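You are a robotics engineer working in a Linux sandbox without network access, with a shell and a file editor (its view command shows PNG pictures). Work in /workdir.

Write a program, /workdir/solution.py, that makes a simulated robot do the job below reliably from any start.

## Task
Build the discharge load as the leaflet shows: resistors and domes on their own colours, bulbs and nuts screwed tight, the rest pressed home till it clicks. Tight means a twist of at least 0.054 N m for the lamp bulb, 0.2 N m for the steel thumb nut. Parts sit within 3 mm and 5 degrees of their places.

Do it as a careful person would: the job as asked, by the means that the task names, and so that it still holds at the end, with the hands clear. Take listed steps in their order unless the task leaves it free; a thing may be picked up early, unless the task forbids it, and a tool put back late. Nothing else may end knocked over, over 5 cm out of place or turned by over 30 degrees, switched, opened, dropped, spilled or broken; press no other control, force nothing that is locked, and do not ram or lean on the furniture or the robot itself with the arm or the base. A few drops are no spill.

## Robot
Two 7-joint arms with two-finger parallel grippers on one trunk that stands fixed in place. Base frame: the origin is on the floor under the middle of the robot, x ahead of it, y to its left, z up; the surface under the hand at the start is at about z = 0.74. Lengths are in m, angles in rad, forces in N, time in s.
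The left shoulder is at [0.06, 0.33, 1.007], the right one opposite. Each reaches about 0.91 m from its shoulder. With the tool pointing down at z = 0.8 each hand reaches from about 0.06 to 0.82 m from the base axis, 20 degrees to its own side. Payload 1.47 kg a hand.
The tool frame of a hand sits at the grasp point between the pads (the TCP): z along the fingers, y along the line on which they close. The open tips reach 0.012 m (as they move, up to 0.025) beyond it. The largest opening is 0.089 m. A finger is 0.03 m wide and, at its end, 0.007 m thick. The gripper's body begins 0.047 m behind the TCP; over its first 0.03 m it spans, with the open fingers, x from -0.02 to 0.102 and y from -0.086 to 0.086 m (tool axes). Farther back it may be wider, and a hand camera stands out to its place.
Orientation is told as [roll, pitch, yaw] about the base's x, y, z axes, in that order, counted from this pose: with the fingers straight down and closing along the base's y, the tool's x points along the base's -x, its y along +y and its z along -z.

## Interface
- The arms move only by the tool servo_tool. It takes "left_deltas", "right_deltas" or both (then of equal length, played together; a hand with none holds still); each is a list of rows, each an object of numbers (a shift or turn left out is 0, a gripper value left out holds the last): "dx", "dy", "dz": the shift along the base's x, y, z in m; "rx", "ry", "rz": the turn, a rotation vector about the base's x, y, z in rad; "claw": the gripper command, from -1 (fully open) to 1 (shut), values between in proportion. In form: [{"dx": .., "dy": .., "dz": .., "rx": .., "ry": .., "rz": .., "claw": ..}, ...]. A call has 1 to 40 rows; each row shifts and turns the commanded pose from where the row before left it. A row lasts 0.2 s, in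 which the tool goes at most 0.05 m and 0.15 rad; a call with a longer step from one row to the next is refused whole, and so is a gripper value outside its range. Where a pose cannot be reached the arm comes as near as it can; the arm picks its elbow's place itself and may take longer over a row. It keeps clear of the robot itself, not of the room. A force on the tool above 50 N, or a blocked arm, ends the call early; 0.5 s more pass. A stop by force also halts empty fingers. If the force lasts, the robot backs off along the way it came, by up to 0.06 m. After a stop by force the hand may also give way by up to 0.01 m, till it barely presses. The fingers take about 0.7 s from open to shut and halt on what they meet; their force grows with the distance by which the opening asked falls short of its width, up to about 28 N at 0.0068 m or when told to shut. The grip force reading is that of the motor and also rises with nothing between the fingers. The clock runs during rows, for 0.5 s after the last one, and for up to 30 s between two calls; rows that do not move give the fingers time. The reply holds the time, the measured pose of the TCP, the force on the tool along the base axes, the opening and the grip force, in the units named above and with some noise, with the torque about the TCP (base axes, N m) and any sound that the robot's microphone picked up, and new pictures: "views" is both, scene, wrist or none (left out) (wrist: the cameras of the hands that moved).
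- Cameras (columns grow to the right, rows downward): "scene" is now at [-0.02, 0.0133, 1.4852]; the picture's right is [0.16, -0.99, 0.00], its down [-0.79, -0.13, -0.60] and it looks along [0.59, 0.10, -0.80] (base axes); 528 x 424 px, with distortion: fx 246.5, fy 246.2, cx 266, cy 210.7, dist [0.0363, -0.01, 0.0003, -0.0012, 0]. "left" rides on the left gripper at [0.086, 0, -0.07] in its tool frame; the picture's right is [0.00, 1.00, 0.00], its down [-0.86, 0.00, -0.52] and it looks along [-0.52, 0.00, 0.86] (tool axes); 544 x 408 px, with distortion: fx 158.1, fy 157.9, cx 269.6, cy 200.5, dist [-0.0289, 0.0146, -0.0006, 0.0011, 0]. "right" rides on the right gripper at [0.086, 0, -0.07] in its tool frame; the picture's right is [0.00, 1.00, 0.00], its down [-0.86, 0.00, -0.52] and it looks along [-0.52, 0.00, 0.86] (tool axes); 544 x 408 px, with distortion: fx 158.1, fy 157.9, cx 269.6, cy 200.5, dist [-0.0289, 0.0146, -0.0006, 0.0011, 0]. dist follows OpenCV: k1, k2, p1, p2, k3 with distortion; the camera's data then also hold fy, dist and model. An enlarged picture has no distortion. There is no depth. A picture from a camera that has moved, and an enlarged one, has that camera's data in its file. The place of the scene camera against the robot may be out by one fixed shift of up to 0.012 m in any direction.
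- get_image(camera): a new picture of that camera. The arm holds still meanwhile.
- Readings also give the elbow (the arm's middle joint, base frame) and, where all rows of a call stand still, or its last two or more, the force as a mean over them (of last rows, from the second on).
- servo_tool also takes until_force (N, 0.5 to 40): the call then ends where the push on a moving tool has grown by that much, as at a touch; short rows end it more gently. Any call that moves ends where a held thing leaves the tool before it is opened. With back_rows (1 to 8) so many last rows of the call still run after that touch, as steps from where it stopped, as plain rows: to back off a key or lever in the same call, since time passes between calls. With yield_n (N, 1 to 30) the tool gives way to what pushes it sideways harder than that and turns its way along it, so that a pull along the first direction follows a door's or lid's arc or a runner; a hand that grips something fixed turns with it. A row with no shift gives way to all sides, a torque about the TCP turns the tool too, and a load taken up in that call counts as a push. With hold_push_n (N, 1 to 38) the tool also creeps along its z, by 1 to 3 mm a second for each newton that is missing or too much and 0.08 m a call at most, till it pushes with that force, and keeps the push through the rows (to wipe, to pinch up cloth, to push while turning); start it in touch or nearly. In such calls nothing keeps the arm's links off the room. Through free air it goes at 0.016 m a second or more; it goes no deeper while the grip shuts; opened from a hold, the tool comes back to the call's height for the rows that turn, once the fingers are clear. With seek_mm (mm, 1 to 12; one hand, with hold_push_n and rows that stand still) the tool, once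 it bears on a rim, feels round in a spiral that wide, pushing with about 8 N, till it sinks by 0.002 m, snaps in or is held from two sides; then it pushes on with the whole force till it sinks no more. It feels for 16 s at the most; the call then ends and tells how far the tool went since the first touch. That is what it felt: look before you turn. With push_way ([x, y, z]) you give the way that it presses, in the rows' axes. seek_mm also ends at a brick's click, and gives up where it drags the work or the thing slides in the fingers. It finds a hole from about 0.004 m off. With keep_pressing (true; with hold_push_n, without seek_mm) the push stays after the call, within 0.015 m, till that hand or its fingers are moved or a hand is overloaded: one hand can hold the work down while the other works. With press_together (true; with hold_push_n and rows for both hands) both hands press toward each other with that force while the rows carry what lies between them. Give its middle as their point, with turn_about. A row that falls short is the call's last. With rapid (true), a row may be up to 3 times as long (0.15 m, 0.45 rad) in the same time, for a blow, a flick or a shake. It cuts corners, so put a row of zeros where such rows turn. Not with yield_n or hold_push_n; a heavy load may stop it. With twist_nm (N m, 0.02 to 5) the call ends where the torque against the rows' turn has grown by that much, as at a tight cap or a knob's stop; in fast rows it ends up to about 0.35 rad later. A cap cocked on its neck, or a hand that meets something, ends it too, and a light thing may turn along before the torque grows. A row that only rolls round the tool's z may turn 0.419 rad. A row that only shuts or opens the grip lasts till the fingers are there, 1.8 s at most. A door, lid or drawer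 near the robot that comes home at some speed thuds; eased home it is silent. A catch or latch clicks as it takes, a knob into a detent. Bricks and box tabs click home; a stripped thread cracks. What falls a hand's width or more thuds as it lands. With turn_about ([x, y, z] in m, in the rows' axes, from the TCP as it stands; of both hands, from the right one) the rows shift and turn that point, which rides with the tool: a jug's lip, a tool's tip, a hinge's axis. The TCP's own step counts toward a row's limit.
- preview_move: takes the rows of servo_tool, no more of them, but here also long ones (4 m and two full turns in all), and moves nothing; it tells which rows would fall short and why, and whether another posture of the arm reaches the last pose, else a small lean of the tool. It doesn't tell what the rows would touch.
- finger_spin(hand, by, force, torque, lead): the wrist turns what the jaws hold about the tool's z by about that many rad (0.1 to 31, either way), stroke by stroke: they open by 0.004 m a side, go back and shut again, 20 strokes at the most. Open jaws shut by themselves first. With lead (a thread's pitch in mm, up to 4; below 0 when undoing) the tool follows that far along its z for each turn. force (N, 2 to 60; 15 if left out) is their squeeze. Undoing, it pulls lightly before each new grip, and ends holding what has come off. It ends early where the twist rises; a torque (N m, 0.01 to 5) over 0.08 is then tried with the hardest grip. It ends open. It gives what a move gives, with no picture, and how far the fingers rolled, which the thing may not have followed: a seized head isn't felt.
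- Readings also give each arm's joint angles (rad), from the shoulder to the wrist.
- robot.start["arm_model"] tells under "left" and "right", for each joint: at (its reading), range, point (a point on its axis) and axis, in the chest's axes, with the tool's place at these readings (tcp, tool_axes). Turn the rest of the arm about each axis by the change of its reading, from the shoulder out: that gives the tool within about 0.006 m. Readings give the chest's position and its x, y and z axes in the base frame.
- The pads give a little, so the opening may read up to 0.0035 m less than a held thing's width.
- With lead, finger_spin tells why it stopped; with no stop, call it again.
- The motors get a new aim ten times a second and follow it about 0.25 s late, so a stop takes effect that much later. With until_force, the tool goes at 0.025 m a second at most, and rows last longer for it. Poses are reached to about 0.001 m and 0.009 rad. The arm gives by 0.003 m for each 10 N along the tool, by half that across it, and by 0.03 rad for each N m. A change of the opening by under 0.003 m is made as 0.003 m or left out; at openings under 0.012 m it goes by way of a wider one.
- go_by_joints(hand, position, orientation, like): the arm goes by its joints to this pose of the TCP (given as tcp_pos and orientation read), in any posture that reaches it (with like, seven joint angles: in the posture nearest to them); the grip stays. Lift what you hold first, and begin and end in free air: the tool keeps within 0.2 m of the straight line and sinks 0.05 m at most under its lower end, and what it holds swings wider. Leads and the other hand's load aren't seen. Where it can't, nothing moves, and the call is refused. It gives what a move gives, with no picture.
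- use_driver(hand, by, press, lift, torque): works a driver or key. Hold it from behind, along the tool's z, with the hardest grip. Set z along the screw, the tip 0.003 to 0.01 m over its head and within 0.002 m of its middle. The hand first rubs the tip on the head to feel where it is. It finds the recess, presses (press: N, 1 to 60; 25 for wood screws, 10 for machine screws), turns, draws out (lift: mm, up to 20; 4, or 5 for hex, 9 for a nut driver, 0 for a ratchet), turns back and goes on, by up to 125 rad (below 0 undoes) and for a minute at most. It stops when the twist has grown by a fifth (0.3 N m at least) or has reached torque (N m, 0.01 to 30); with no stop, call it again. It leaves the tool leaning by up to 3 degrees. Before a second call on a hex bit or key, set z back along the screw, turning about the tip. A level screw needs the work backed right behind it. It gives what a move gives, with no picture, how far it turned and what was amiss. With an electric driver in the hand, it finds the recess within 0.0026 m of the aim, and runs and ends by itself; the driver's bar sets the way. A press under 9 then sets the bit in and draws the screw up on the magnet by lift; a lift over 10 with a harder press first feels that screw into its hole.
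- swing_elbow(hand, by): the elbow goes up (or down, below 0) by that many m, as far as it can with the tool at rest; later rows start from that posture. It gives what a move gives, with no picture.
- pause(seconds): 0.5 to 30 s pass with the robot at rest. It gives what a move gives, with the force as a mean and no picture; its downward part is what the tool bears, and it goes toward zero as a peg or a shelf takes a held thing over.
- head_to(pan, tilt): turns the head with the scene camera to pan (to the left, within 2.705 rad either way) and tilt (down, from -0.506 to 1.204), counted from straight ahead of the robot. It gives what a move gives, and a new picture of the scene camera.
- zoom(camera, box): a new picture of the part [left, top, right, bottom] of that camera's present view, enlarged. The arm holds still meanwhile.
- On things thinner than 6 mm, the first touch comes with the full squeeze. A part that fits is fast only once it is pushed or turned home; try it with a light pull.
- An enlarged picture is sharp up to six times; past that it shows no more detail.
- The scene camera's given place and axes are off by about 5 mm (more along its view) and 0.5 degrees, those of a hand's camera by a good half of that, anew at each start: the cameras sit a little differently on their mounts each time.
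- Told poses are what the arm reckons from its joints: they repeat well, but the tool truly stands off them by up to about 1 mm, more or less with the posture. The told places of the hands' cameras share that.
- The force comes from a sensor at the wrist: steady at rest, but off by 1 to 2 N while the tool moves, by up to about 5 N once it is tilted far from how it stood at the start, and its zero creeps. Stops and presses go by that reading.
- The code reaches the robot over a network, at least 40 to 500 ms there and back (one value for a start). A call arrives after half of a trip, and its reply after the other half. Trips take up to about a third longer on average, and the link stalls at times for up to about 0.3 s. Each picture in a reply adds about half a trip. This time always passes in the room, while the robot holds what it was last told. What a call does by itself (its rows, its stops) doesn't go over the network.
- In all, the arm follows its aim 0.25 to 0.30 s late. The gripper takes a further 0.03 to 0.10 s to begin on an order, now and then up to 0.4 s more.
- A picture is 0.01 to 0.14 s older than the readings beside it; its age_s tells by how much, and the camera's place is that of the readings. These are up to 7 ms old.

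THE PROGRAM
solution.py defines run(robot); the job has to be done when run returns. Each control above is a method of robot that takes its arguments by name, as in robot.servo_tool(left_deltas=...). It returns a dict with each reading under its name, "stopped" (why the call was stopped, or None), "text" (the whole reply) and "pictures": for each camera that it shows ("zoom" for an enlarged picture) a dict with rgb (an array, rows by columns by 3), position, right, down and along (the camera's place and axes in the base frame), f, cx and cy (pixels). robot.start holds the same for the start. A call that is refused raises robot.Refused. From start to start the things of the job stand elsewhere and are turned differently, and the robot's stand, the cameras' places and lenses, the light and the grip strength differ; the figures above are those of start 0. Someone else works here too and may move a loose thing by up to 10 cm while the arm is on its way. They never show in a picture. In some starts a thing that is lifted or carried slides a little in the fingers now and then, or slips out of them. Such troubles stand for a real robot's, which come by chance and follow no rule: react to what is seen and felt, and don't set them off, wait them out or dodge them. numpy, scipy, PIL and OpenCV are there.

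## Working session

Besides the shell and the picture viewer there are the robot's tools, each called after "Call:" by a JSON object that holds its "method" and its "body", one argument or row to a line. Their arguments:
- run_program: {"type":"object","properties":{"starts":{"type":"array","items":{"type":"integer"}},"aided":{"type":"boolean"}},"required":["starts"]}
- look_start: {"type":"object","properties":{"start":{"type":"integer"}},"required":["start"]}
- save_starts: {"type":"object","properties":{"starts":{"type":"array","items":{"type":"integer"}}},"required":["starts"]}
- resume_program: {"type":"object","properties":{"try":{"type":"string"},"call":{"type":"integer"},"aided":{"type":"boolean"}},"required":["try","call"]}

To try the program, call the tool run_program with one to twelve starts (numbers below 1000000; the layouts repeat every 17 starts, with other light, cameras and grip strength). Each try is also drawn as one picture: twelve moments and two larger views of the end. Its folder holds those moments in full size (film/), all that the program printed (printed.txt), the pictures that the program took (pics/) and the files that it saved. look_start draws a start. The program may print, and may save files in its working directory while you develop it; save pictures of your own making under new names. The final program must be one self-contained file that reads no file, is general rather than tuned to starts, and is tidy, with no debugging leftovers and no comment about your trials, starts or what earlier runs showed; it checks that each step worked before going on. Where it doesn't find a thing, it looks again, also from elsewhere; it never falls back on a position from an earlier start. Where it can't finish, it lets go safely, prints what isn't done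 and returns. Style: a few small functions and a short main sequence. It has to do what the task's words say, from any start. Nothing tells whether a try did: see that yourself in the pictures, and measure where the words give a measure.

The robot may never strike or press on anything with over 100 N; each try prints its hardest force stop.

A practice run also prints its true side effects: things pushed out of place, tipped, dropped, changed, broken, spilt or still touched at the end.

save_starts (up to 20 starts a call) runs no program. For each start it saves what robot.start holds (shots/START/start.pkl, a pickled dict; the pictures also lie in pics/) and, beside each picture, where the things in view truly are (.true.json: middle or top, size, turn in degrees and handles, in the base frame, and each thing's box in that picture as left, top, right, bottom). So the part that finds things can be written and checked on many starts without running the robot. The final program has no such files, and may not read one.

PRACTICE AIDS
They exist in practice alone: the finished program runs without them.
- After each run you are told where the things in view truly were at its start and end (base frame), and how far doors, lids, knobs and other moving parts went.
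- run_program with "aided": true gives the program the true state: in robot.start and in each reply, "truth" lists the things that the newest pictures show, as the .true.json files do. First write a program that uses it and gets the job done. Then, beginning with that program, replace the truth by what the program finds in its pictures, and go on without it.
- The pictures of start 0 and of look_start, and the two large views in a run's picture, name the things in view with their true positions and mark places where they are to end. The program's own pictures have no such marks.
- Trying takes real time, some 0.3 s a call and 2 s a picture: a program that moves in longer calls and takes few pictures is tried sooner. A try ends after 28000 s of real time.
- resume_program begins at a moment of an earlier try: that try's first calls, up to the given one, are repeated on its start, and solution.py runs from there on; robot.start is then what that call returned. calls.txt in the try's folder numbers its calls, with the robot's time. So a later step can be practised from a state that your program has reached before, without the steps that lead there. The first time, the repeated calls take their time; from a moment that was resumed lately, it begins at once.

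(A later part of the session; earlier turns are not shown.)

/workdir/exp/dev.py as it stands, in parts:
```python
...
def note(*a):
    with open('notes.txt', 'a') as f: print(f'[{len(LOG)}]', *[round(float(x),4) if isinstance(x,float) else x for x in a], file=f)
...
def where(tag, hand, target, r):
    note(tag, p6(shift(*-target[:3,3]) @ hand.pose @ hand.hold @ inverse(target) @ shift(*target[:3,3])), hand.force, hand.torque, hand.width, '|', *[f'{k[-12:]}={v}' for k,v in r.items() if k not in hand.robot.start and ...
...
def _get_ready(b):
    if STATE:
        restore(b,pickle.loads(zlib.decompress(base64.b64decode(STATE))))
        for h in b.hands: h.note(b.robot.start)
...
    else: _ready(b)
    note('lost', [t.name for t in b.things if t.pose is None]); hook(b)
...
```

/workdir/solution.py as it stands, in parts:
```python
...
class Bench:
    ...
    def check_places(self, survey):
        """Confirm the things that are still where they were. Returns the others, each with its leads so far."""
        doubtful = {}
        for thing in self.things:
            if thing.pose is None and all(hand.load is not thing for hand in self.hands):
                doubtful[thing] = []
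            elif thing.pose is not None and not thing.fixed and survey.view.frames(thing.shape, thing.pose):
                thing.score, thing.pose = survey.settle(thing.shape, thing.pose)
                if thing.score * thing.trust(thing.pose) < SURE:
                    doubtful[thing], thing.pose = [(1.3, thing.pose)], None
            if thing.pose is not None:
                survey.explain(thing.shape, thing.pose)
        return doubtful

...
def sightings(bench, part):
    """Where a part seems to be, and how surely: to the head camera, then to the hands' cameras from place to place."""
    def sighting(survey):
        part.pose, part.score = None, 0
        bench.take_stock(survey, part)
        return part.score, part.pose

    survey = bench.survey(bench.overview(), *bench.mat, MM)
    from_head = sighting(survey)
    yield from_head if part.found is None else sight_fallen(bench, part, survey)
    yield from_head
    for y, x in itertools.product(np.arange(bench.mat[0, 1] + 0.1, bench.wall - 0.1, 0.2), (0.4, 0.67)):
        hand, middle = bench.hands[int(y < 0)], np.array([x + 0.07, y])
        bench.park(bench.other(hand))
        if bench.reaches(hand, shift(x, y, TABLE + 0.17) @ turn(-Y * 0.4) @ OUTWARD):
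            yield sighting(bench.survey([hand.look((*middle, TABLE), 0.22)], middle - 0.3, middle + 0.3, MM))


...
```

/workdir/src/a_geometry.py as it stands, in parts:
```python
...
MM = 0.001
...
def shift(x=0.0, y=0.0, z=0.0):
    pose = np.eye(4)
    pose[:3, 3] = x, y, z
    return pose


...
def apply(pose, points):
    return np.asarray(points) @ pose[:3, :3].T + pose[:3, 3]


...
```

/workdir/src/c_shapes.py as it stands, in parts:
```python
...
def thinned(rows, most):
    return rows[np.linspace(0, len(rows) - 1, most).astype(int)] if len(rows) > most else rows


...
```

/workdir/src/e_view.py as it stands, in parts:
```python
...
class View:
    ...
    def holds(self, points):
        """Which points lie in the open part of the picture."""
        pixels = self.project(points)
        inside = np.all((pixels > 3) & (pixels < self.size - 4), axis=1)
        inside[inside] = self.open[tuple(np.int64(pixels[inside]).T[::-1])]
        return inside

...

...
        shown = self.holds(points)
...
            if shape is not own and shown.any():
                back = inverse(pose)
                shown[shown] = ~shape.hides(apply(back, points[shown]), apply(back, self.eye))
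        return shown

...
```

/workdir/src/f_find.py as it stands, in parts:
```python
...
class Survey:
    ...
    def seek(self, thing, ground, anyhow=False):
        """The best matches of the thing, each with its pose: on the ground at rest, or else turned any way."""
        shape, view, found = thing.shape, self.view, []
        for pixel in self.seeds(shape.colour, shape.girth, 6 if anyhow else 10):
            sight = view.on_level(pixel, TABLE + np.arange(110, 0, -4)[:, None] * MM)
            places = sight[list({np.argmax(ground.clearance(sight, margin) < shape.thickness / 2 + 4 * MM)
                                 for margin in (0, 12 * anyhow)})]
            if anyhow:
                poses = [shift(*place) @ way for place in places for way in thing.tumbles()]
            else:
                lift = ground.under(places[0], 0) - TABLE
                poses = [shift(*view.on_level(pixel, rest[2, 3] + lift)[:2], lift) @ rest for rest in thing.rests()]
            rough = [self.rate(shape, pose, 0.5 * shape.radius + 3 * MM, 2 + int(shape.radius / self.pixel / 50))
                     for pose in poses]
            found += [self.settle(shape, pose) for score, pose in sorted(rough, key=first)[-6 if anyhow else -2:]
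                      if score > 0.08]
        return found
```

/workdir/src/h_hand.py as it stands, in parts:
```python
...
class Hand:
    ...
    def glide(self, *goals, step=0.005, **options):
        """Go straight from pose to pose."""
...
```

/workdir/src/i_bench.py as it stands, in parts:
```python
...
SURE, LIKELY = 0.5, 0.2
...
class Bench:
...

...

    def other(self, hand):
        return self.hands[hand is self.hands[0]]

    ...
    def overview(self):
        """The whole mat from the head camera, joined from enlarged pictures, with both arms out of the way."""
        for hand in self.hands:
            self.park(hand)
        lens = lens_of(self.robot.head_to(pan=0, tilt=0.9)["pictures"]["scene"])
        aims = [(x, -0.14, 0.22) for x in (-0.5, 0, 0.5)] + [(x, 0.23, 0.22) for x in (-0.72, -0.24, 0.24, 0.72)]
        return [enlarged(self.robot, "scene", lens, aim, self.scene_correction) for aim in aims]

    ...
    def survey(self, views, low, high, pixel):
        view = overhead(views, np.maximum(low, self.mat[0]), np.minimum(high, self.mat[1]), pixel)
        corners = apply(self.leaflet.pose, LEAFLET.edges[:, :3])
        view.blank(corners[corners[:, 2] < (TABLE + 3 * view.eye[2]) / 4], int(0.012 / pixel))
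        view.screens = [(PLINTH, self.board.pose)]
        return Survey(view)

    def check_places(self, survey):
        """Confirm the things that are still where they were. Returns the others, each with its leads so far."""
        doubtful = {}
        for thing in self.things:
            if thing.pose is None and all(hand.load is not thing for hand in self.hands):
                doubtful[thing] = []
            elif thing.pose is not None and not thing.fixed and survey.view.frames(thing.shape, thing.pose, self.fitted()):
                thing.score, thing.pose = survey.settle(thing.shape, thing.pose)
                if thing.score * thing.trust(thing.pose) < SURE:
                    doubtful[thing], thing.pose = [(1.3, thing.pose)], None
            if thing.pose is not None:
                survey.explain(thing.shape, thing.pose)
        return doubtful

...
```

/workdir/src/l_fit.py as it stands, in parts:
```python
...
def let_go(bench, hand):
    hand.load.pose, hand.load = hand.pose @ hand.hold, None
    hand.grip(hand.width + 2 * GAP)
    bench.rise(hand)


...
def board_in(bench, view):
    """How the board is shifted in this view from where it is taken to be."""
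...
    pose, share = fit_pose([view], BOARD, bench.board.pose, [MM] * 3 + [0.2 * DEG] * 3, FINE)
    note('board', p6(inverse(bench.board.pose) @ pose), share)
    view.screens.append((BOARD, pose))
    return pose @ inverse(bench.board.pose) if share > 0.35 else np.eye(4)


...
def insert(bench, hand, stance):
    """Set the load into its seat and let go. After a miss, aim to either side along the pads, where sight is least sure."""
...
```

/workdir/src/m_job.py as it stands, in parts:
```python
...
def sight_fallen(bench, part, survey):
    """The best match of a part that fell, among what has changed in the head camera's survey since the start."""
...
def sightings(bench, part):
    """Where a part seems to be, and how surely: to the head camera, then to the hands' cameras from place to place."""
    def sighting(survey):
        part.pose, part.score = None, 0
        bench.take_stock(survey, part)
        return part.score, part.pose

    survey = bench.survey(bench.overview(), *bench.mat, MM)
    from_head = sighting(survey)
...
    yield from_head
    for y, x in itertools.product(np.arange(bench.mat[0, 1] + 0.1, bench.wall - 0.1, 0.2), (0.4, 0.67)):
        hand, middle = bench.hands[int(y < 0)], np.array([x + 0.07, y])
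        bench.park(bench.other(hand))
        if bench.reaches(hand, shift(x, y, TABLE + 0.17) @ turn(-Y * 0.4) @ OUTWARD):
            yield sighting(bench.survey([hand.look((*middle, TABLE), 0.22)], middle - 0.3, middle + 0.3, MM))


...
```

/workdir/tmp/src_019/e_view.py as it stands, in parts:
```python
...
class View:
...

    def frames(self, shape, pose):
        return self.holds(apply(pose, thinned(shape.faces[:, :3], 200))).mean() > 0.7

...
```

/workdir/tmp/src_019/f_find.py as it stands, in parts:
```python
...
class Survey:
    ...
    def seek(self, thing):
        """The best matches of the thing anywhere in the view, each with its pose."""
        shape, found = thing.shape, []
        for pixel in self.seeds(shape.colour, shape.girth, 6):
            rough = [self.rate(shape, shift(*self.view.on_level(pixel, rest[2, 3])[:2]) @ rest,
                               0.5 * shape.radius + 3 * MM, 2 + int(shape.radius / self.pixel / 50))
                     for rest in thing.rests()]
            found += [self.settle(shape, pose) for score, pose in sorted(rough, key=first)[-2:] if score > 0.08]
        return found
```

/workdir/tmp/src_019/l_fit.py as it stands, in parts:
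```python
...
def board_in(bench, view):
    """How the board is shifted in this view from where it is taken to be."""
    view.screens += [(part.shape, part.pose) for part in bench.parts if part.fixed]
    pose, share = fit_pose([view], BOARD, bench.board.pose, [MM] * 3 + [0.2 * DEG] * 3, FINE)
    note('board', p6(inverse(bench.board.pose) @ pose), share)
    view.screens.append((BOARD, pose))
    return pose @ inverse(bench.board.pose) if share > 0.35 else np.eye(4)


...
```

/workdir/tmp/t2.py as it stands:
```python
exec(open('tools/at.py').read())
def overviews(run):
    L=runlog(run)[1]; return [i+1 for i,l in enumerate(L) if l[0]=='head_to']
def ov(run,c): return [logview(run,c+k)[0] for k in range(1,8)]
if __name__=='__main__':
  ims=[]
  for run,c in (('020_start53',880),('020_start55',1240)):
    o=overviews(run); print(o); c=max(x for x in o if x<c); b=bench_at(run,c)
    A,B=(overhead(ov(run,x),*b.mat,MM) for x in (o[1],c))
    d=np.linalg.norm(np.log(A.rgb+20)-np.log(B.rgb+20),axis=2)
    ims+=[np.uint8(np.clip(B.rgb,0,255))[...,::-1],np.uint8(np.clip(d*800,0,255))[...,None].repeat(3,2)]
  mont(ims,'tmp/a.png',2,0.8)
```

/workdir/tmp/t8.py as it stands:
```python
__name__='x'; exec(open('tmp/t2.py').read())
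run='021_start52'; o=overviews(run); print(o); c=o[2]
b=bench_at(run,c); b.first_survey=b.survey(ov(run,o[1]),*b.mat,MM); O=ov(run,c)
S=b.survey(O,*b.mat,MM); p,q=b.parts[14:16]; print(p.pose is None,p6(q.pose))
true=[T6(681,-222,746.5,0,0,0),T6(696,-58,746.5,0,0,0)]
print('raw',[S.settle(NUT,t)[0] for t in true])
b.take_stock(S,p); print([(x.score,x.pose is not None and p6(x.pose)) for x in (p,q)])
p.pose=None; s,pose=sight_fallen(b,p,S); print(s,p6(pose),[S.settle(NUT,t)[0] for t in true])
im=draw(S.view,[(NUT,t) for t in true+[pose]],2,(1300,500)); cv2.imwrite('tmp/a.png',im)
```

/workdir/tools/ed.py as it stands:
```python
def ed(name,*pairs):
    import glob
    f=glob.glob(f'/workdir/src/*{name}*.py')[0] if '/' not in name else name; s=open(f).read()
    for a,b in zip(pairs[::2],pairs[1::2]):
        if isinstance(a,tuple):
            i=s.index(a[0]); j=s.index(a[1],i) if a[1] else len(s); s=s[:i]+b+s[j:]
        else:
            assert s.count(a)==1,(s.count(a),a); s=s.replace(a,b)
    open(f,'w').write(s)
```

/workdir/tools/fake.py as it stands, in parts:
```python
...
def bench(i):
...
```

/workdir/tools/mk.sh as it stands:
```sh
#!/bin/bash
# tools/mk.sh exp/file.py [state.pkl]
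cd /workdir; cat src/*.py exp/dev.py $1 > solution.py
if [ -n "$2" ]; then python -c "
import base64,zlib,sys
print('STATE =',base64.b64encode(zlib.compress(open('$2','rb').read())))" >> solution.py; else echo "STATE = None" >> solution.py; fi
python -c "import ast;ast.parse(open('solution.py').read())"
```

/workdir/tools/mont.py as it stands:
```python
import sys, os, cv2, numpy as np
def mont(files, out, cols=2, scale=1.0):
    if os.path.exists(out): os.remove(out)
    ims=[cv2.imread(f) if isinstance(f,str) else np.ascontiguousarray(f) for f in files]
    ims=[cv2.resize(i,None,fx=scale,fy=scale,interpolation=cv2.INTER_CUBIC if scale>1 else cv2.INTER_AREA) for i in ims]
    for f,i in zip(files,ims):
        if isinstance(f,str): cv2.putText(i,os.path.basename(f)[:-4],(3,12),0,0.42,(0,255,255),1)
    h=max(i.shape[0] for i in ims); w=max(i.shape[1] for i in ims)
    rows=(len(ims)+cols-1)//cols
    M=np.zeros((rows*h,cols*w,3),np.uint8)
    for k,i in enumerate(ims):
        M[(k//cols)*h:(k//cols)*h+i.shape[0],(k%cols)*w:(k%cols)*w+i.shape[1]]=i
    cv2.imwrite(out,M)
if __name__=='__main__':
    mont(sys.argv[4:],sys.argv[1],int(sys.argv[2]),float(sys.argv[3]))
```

View /workdir/tmp/a.png

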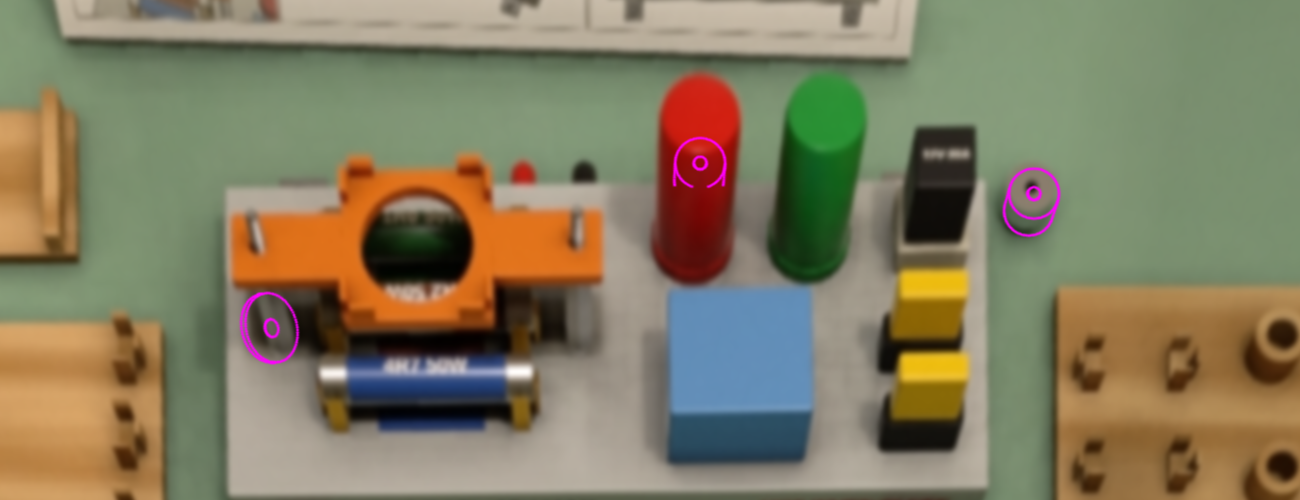

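```bash
cd /workdir && cat > tmp/e.py <<'EOF'
import sys; sys.path.insert(0,'tools')
from ed import ed
ed('e_view',
('    def frames(self, shape, pose):','            if shape is not own'),
'''    def frames(self, shape, pose, screens):
        return self.shows(apply(pose, thinned(shape.faces[:, :3], 200)), more=screens).mean() > 0.7

    def shows(self, points, own=None, more=()):
        """Which points lie in the picture and behind none of the screens (shapes with their poses) but their own."""
        shown = self.holds(points)
        for shape, pose in (*self.screens, *more):
''')
ed('i_bench',
'''    def other(self, hand):''','''    def fitted(self):
        return [(part.shape, part.pose) for part in self.parts if part.fixed]

    def other(self, hand):''',
'survey.view.frames(thing.shape, thing.pose)','survey.view.frames(thing.shape, thing.pose, self.fitted())')
ed('l_fit','view.screens += [(part.shape, part.pose) for part in bench.parts if part.fixed]','view.screens += bench.fitted()')
ed('f_find','shape.girth, 6)','shape.girth, 6 if anyhow else 10)')
ed('m_job','yield from_head if part.found is None else sight_fallen(bench, part, survey)',
'''if part.found is not None and from_head[0] < SURE:
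        yield sight_fallen(bench, part, survey)''')
ed('exp/dev.py',"        for h in b.hands: h.note(b.robot.start)\n","        for h in b.hands: h.note(b.robot.start)\n        if not any(h.load for h in b.hands): b.first_survey=b.survey(b.overview(),*b.mat,MM)\n")
EOF
python tmp/e.py; python tmp/t8.py; echo 'def hook(b): b.steps=b.steps[:2]' > exp/two.py; tools/mk.sh exp/two.py runs/021_start54/state0324.pkl
```

```text
[6, 54, 718, 743, 761]
True [694.97 -56.59 746.52   0.     0.    -2.  ]
raw [np.float32(0.63170916), np.float32(0.008264537)]
[(np.float32(0.64386827), array([ 685.77, -221.13,  746.52,    0.  ,    0.  ,   12.  ])), (0.0, array([694.97, -56.59, 746.52,   0.  ,   0.  ,  -2.  ]))]
0.40096790471972643 [ 589.58  147.58  782.     56.62   17.14 -136.69] [np.float64(0.6253373247533625), np.float64(0.00016741942927111952)]
```

Call:
{"method": "resume_program", "body": {
  "try": "021_start54",
  "call": 323,
  "aided": true
}}

```text
start 54: the program ran to its end; ended at 923 s after 173 calls; force stops 0; side effects: none; picture: runs/022_start54/film.png
truly, at the start (base frame, m): fan bridge middle [0.68, 0.262, 0.761], turned -85.0 degrees; green power resistor middle [0.548, 0.212, 0.749], turned 178.0 degrees; brown power resistor middle [0.445, 0.425, 0.749], turned 110.0 degrees; blue power resistor middle [0.434, 0.173, 0.749], turned 61.0 degrees; cooling fan middle [0.543, 0.406, 0.752], turned 169.0 degrees; fan guard middle [0.76, 0.435, 0.748], turned -56.0 degrees; cartridge fuse middle [0.504, -0.185, 0.749], turned -140.0 degrees; lamp bulb middle [0.705, -0.067, 0.751], turned 0.0 degrees; red lamp dome middle [0.73, -0.473, 0.758], turned 67.0 degrees; link plug middle [0.452, -0.468, 0.746], turned -107.0 degrees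; steel thumb nut middle [0.706, -0.258, 0.746], turned 95.0 degrees; cartridge fuse middle [0.838, -0.33, 0.747], turned -105.0 degrees; lamp bulb middle [0.727, -0.123, 0.751], turned 171.0 degrees; green lamp dome middle [0.766, -0.333, 0.758], turned 3.0 degrees; link plug middle [0.51, -0.315, 0.754], turned -122.0 degrees; steel thumb nut middle [0.451, -0.071, 0.746], turned 121.0 degrees
truly, at the end (base frame, m): fan bridge middle [0.68, 0.262, 0.761], turned -85.0 degrees; green power resistor middle [0.637, 0.072, 0.779], turned 90.0 degrees; brown power resistor middle [0.603, 0.072, 0.779], turned 90.0 degrees; blue power resistor middle [0.569, 0.071, 0.779], turned -90.0 degrees; cooling fan middle [0.543, 0.406, 0.752], turned 169.0 degrees; fan guard middle [0.76, 0.435, 0.748], turned -56.0 degrees; cartridge fuse middle [0.584, -0.075, 0.78], turned 90.0 degrees; lamp bulb middle [0.647, -0.055, 0.794], turned -177.0 degrees; red lamp dome middle [0.73, -0.473, 0.758], turned 67.0 degrees; link plug middle [0.452, -0.468, 0.746], turned -107.0 degrees; steel thumb nut middle [0.706, -0.258, 0.746], turned 95.0 degrees; cartridge fuse middle [0.554, -0.075, 0.78], turned 90.0 degrees; lamp bulb middle [0.431, 0.028, 0.751], turned -92.0 degrees; green lamp dome middle [0.766, -0.333, 0.758], turned 3.0 degrees; link plug middle [0.51, -0.315, 0.754], turned -122.0 degrees; steel thumb nut middle [0.451, -0.071, 0.746], turned 121.0 degrees
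```

```bash
cd /workdir && python tools/b.py 022_start54 | cut -c1-260; grep -v "board" runs/022_start54/notes.txt | cut -c1-190 | head -50; ls runs/022_start54 | tr '\n' ' '
```

```text
12 fuse 5: I-1.7/0.59 TP I-1.8/0.58 TP I-1.7/0.56 TP I-1.9/0.57 !it does not go home
38 fuse 5: seat5.5r R0.45/d2 seat3.4r R0.53/d2 t5.6 I0.6/0.65 TP I0.7/0.63 TP I0.3/0.64 TP I-2.6/0.52 !it does not go home
92 fuse 5: seat6.2r R0.53/d3 seat4.3r R0.34/d4 seat4.4r R0.46/d2 seat4.1r R0.31/d1 t4.5 *snap I-1./0.71
132 fuse 6: seat4.1r R0.36/d2 seat4.2r t6.1 I1.7/0.68 *snap TP I-1.5/0.72
real time 316.9051 in calls 259.2152
[12] lost ['stand']
[12] ===== fuse 5
[17] inspect [ 0.  -0.8 -1.7  5.2 -0.  -0. ] 0.586 TRUE e fuse d=[-1.9  2.6  5.1] tilt 35 yaw 90.0 own 5
[19] above [0.2 0.3 5.9 0.  0.3 0. ] [ 0.5 -1.   1. ] [0.13 0.09 0.01] 0.0 |
[20] top press [ 1.1  0.4  5.5  1.4 -0.9  0.3] [-0.2 -1.   2. ] [0.05 0.15 0.02] 0.0 |
[24] inspect [ 0.  -0.8 -1.8  5.2 -0.  -0.1] 0.5827 TRUE e fuse d=[-1.8  2.5  5. ] tilt 35 yaw 90.0 own 5
[26] above [ 0.3  0.2  5.8 -0.1  0.1 -0.3] [ 0.1 -1.1  1.1] [0.11 0.07 0.01] 0.0 |
[27] top press [ 1.6  0.8  5.8  1.3 -1.4  0.1] [-0.2 -1.2  2.6] [0.09 0.13 0.02] 0.0 |
[31] inspect [ 0.  -0.8 -1.7  5.2 -0.  -0. ] 0.5561 TRUE e fuse d=[-1.7  2.7  4.8] tilt 35 yaw 90.0 own 5
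[33] above [ 0.5 -0.3  5.4 -0.2  0.3  0.1] [ 0.5 -0.7  1. ] [0.09 0.05 0.01] 0.0 |
[34] top press [ 1.3 -0.1  5.3  1.5 -1.2  0.4] [-2.3 -1.8  3.8] [0.12 0.06 0.05] 0.0 |
[38] inspect [-0.  -0.8 -1.9  5.  -0.  -0.1] 0.5739 TRUE e fuse d=[-2.   2.4  5.1] tilt 35 yaw 90.0 own 5
[38] TROUBLE it does not go home
[38] ===== fuse 5
[38] plan fuse seat 5.5 r w14+3.0 tilt 35/30 skew 0.00 hold [-8.  0. 22.]
[46] refined fuse [586.1 -72.1 782.7   7.5  87.8   7.7] [0.14 0.27 0.45 0.63 0.  ] TRUE e fuse d=[-2.1 -0.9  0.3] tilt 35 yaw 90.0 own 88
[46] plan fuse seat 3.4 r w14+3.0 tilt -20/-30 skew 0.00 hold [ 8. -0. 22.]
[50] refined fuse [ 585.6  -72.5  782.8 -123.3    8.5 -122. ] [0.12 0.23 0.53 0.73 0.  ] TRUE e fuse d=[-1.6 -0.5  0.2] tilt 35 yaw 90.0 own 91
[52] at grasp [ 0.3  0.2 -0.1 -0.   0.2  0.1] [ 0.539  0.716  0.031  1.482 -0.347  1.161 -0.833] [ 0.5012  0.7539  0.1027  1.4484 -0.3967  1.1735 -0.7943]
[53] width 0.0137 0.0141
[59] inhand [-0.2 -0.1 -0.2 -0.   0.2 -0. ] 0.4221 0.4221 TRUE e fuse d=[-1.2  0.4  0.2] tilt 34 yaw -90.0 own 0
[62] inhand [-0.  -0.   0.   0.1  0.5  0.1] 0.3788 0.3788 TRUE e fuse d=[-1.2  0.9  1.2] tilt 34 yaw -90.0 own 0
[64] touch [ 0.2  0.6  5.6  0.2 -0.1  0.2] [-0.7  0.   1.5] [-0.09 -0.1  -0.05] 0.0137 |
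[65] press [ 0.2  0.7  4.8  0.7 -0.1  0.1] [-3.4 -0.6  3. ] [ 0.04 -0.04 -0.13] 0.0137 |
[71] inspect [-0.   0.1  0.6 -0.  -0.  -0. ] 0.6467 TRUE e fuse d=[-1.9  2.6  5.5] tilt 34 yaw -90.0 own 0
[73] above [-0.1 -0.3  6.5  0.1 -0.1 -0. ] [ 0.9 -0.8  0.9] [0.08 0.09 0.  ] 0.0 |
[74] top press [ 2.3  0.2  6.4  0.9 -0.5  0.2] [-0.3 -1.5  4.7] [0.14 0.14 0.02] 0.0 |
[78] inspect [-0.1  0.   0.7  0.1 -0.  -0.1] 0.6283 TRUE e fuse d=[-2.   2.8  4.6] tilt 34 yaw -90.0 own 0
[80] above [ 0.2  0.5  6.4 -0.1  0.1 -0.3] [ 0.5 -0.6  1.1] [0.08 0.09 0.  ] 0.0 |
[81] top press [ 1.3  1.   6.3  1.4 -1.3 -0. ] [-0.2 -0.6  2.4] [0.03 0.09 0.02] 0.0 |
[85] inspect [ 0.   0.1  0.3  0.1 -0.  -0.1] 0.6434 TRUE e fuse d=[-1.9  2.7  4.7] tilt 34 yaw -90.0 own 0
[87] above [ 0.7  0.1  6.4  0.1 -0.   0. ] [ 0.7 -0.8  1.1] [0.07 0.08 0.01] 0.0 |
[88] top press [ 0.3 -0.5  4.7  1.7 -1.3 -0. ] [-1.2 -2.2  2.8] [0.05 0.12 0.04] 0.0 |
[92] inspect [ 0.  -0.8 -2.6  4.9  0.  -0.4] 0.5221 TRUE e fuse d=[-1.8  2.4  5.7] tilt 35 yaw -90.0 own 5
[92] TROUBLE it does not go home
[92] ===== fuse 5
[92] plan fuse seat 6.2 r w14+3.0 tilt 35/30 skew 0.00 hold [-8.  0. 22.]
[100] refined fuse [ 586.1  -71.5  783.6 -119.2   -8.9  127.9] [0.1  0.21 0.53 0.71 0.  ] TRUE e fuse d=[-2.1 -1.5 -0.6] tilt 35 yaw -90.0 own 86
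[100] plan fuse seat 4.3 r w14+3.0 tilt 22/30 skew 0.00 hold [-8.  0. 22.]
[105] refined fuse [ 587.   -71.7  781.5 -121.7   -4.8  127.9] [0.17 0.32 0.34 0.49 0.  ] TRUE e fuse d=[-3.  -1.3  1.5] tilt 35 yaw -90.0 own 87
[105] plan fuse seat 4.4 r w14+3.0 tilt -27/-22 skew 0.00 hold [ 4.  0. 24.]
[108] refined fuse [ 584.7  -71.1  782.3 -121.7  -10.4  123.6] [0.04 0.1  0.46 0.66 0.  ] TRUE e fuse d=[-0.7 -1.9  0.7] tilt 35 yaw -90.0 own 89
[108] plan fuse seat 4.1 r w14+3.0 tilt 21/30 skew 0.00 hold [-8.  0. 22.]
[111] refined fuse [584.  -72.2 782.1   7.3  90.1   8.2] [0.18 0.33 0.31 0.46 0.  ] TRUE e fuse d=[-0.  -0.8  0.9] tilt 35 yaw -90.0 own 90
[113] at grasp [ 0.3 -0.2 -0.7 -0.2  0.3 -0. ] [ 0.66   0.724 -0.12   1.475 -0.25   1.157  2.25 ] [ 0.6127  0.7534 -0.0418  1.4517 -0.3     1.1559  2.2957]
[114] width 0.0137 0.0141
[120] inhand [ 0.7  0.1  0.8 -0.   0.1  0.1] 0.4039 0.4039 TRUE e fuse d=[-1.3 -0.   2.5] tilt 33 yaw 90.0 own 0
[123] inhand [ 0.6  0.1  0.9 -0.1  0.1  0.2] 0.3833 0.3833 TRUE e fuse d=[-1.1  0.8  2.1] tilt 33 yaw 90.0 own 0
[125] touch [-1.2 -0.4  4.5  0.1  0.  -0.1] [-1.2 -0.1  1.5] [-0.14 -0.14 -0.1 ] 0.0137 |
[126] heard: servo_tool snap
calls.txt film film.png log.pkl notes.txt pics printed.txt solution.py state0012.pkl state0017.pkl state0024.pkl state0031.pkl state0038.pkl state0063.pkl state0071.pkl state0078.pkl state0085.pkl state0092.pkl state0124.pkl state0132.pkl state0156.pkl state0164.pkl state0171.pkl v0017.jpg v0024.jpg v0031.jpg v0038.jpg v0046.jpg v0050.jpg v0059.jpg v0062.jpg v0071.jpg v0078.jpg v0085.jpg v0092.jpg v0100.jpg v0105.jpg v0108.jpg v0111.jpg v0120.jpg v0123.jpg v0132.jpg v0143.jpg v0152.jpg v0155.jpg v0164.jpg v0171.jpg 
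```

```bash
cd /workdir && grep "refined bulb" runs/021_start54/notes.txt | cut -c1-90; for r in runs/019* runs/021* runs/022*; do echo $r; awk '/=====/{n=$3" "$4} /\] plan/{h=$0; sub(/ w[0-9].*/,"",h); h=substr(h,length(h))} /\] inspect/{split($0,a,/[][]/); split(a[4],p," "); split(a[6],d," "); if (n~/fuse [0-9]|resis|bulb/ && p[3]+d[3]<1.2 ) printf "%s %s %.1f,%.1f | ", substr(n,1,4), h, p[1]+d[1], p[2]+d[2]}' $r/notes.txt; echo; done; python tools/mont.py tmp/a.png 3 1.2 runs/022_start54/v0062.jpg runs/022_start54/v0071.jpg runs/022_start54/v0132.jpg
```

```text
[170] refined bulb [ 706.7  -66.5  751.5  127.4    0.8 -127.2] [0.6  0.7  0.61 0.7  0.79] 
[217] refined bulb [ 727.  -123.3  751.3    6.8   89.8   -6.8] [0.54 0.64 0.56 0.66 0.8 ] 
[237] refined bulb [429.2  24.1 751.2   0.7 -90.2   0.7] [0.67 0.78 0.67 0.78 0.58] TRUE p
[244] refined bulb [430.9  24.2 750.5   0.8 -90.2   0.8] [0.41 0.48 0.43 0.5  0.58] TRUE p
runs/019_start51
gree l 0.1,-1.1 | brow l 0.2,-1.2 | blue l -0.2,0.0 | bulb l -0.5,-0.2 | fuse r -0.9,1.3 | fuse r -1.0,1.1 | bulb r -0.3,0.2 | 
runs/019_start52
gree l 0.7,-1.3 | brow l 1.0,-0.5 | blue l 0.6,-1.1 | fuse r -1.2,-0.9 | fuse r -1.0,-0.8 | bulb r 0.5,-0.6 | 
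runs/021_start51
gree l -0.2,-1.0 | brow l -0.3,0.0 | blue l -0.2,0.1 | bulb l -0.5,0.0 | fuse l -0.4,-1.1 | fuse l -0.1,-0.8 | bulb r -0.6,-0.1 | 
runs/021_start52
gree l 1.0,-0.4 | brow l 0.9,-1.4 | blue l 0.6,-0.1 | bulb l 0.4,-0.7 | bulb r 0.5,-0.7 | fuse r -1.1,-0.8 | fuse r -0.8,-0.6 | 
runs/021_start53
gree l 0.0,-0.9 | brow l -0.2,0.3 | blue l -0.4,-0.8 | bulb r -0.3,-0.2 | fuse r -1.3,-0.1 | fuse r -1.3,-0.1 | 
runs/021_start54
gree l 0.7,-0.8 | brow l 0.3,-1.0 | blue l 0.4,-1.8 | bulb r -0.4,-0.0 | bulb r -0.1,-0.1 | fuse r -1.8,-0.2 | 
runs/022_start54
fuse r -1.8,-0.2 | fuse r -1.6,-0.3 | 
```

View /workdir/tmp/a.png

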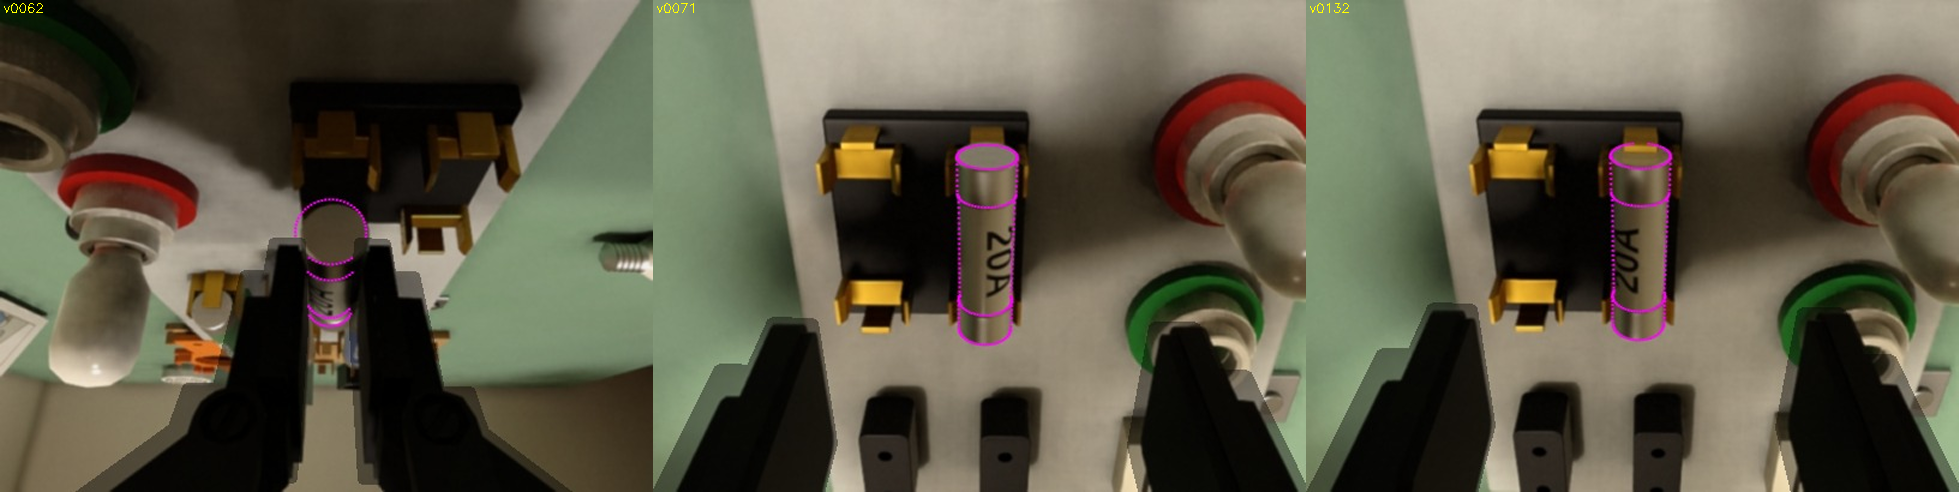

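```bash
cd /workdir && cat > tmp/e.py <<'EOF'
import sys; sys.path.insert(0,'tools')
from ed import ed
ed('l_fit',
'def feel_in(','''def slide_in(hand):
    """Slide a cartridge to and fro under pressure, so that an end that bears on its stop drops in behind it."""
    here, stroke = hand.pose, 2 * MM * (hand.pose @ hand.hold)[:3, 1]
    return hand.glide(*[here] * 6, shift(*stroke) @ here, shift(*-stroke) @ here, here, step=0.3 * MM,
               hold_push_n=22, push_way=[0, 0, -1])


def feel_in(''',
'''            let_go(bench, hand)
            part.placed,''','''            if part.axis is Y and not hand.clicked:
                r = slide_in(hand); where('slide', hand, goal @ hand.hold, r)
            let_go(bench, hand)
            part.placed,''')
EOF
python tmp/e.py; cat > exp/off.py <<'EOF'
_line_up=line_up; _k=itertools.cycle((2.2,-2.2,2.5,-2.2,2.2))
def line_up(*a):
    return shift(y=next(_k)*MM)@_line_up(*a)
def hook(b):
    for p in b.parts[5:6]: p.pinches=p.pinches[:1]
    b.steps=[b.parts[:3],[p for p in b.parts[3:5] if p.pose[0,3]>.8],b.parts[5:7]]
EOF
tools/mk.sh exp/off.py
```

```text
(no output)
```

Call:
{"method": "run_program", "body": {
  "starts": [53,65],
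  "aided": true
}}

```text
start 53: the program ran to its end; ended at 2450 s after 1292 calls; force stops 0; side effects: none; picture: runs/023_start53/film.png
truly, at the start (base frame, m): fan bridge middle [0.687, 0.252, 0.761], turned -87.0 degrees; green power resistor middle [0.396, 0.148, 0.753], turned -168.0 degrees; brown power resistor middle [0.421, 0.065, 0.749], turned -156.0 degrees; blue power resistor middle [0.465, 0.419, 0.749], turned -6.0 degrees; cooling fan middle [0.477, 0.339, 0.752], turned 1.0 degrees; fan guard middle [0.614, 0.406, 0.748], turned 46.0 degrees; cartridge fuse middle [0.436, -0.216, 0.747], turned 148.0 degrees; lamp bulb middle [0.373, -0.349, 0.751], turned -156.0 degrees; red lamp dome middle [0.719, -0.466, 0.758], turned -96.0 degrees; link plug middle [0.628, -0.405, 0.754], turned 119.0 degrees; steel thumb nut middle [0.726, -0.328, 0.746], turned 105.0 degrees; cartridge fuse middle [0.662, -0.352, 0.747], turned -53.0 degrees; lamp bulb middle [0.9, -0.31, 0.751], turned -98.0 degrees; green lamp dome middle [0.808, -0.444, 0.758], turned -58.0 degrees; link plug middle [0.623, -0.266, 0.75], turned -77.0 degrees; steel thumb nut middle [0.737, -0.375, 0.746], turned -169.0 degrees
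truly, at the end (base frame, m): fan bridge middle [0.687, 0.252, 0.761], turned -87.0 degrees; green power resistor middle [0.637, 0.021, 0.779], turned -90.0 degrees; brown power resistor middle [0.603, 0.022, 0.779], turned -90.0 degrees; blue power resistor middle [0.569, 0.021, 0.779], turned -90.0 degrees; cooling fan middle [0.477, 0.339, 0.752], turned 1.0 degrees; fan guard middle [0.614, 0.406, 0.748], turned 46.0 degrees; cartridge fuse middle [0.585, -0.129, 0.784], turned 94.0 degrees; lamp bulb middle [0.373, -0.349, 0.751], turned -156.0 degrees; red lamp dome middle [0.719, -0.466, 0.758], turned -96.0 degrees; link plug middle [0.628, -0.405, 0.754], turned 119.0 degrees; steel thumb nut middle [0.726, -0.328, 0.746], turned 105.0 degrees; cartridge fuse middle [0.554, -0.126, 0.78], turned -90.0 degrees; lamp bulb middle [0.647, -0.105, 0.794], turned -115.0 degrees; green lamp dome middle [0.808, -0.444, 0.758], turned -58.0 degrees; link plug middle [0.623, -0.266, 0.75], turned -77.0 degrees; steel thumb nut middle [0.737, -0.375, 0.746], turned -169.0 degrees
Stopped (fuse: it does not go home). Not fitted: bulb, fuse, relay, link plug, link plug, red dome, green dome, fuse cover, fan bridge, thumb nut, thumb nut, fan, fan guard

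start 65: the program ran to its end; ended at 1961 s after 1042 calls; force stops 0; side effects: none; picture: runs/023_start65/film.png
truly, at the start (base frame, m): fan bridge middle [0.704, 0.304, 0.761], turned -99.0 degrees; green power resistor middle [0.439, 0.22, 0.749], turned -113.0 degrees; brown power resistor middle [0.582, 0.352, 0.749], turned -177.0 degrees; blue power resistor middle [0.471, 0.469, 0.749], turned 90.0 degrees; cooling fan middle [0.431, 0.367, 0.752], turned -2.0 degrees; fan guard middle [0.643, 0.479, 0.748], turned 72.0 degrees; cartridge fuse middle [0.445, 0.043, 0.747], turned 173.0 degrees; lamp bulb middle [0.596, -0.388, 0.759], turned -99.0 degrees; red lamp dome middle [0.677, -0.232, 0.758], turned 88.0 degrees; link plug middle [0.381, -0.191, 0.746], turned 133.0 degrees; steel thumb nut middle [0.744, -0.274, 0.746], turned -149.0 degrees; cartridge fuse middle [0.894, -0.231, 0.747], turned -33.0 degrees; lamp bulb middle [0.897, -0.276, 0.751], turned -120.0 degrees; green lamp dome middle [0.67, -0.562, 0.758], turned 169.0 degrees; link plug middle [0.745, -0.432, 0.746], turned 109.0 degrees; steel thumb nut middle [0.713, -0.361, 0.746], turned -154.0 degrees
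truly, at the end (base frame, m): fan bridge middle [0.704, 0.304, 0.761], turned -99.0 degrees; green power resistor middle [0.637, 0.071, 0.779], turned 90.0 degrees; brown power resistor middle [0.603, 0.072, 0.779], turned 90.0 degrees; blue power resistor middle [0.569, 0.071, 0.779], turned 90.0 degrees; cooling fan middle [0.431, 0.367, 0.752], turned -2.0 degrees; fan guard middle [0.643, 0.479, 0.748], turned 72.0 degrees; cartridge fuse middle [0.584, -0.076, 0.78], turned -90.0 degrees; lamp bulb middle [0.596, -0.388, 0.759], turned -99.0 degrees; red lamp dome middle [0.677, -0.232, 0.758], turned 88.0 degrees; link plug middle [0.381, -0.191, 0.746], turned 133.0 degrees; steel thumb nut middle [0.744, -0.274, 0.746], turned -149.0 degrees; cartridge fuse middle [0.894, -0.231, 0.747], turned -33.0 degrees; lamp bulb middle [0.647, -0.055, 0.794], turned 172.0 degrees; green lamp dome middle [0.67, -0.562, 0.758], turned 169.0 degrees; link plug middle [0.745, -0.432, 0.746], turned 109.0 degrees; steel thumb nut middle [0.713, -0.361, 0.746], turned -154.0 degrees
Stopped (fuse: it is out of reach). Not fitted: bulb, fuse, relay, link plug, link plug, red dome, green dome, fuse cover, fan bridge, thumb nut, thumb nut, fan, fan guard
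```

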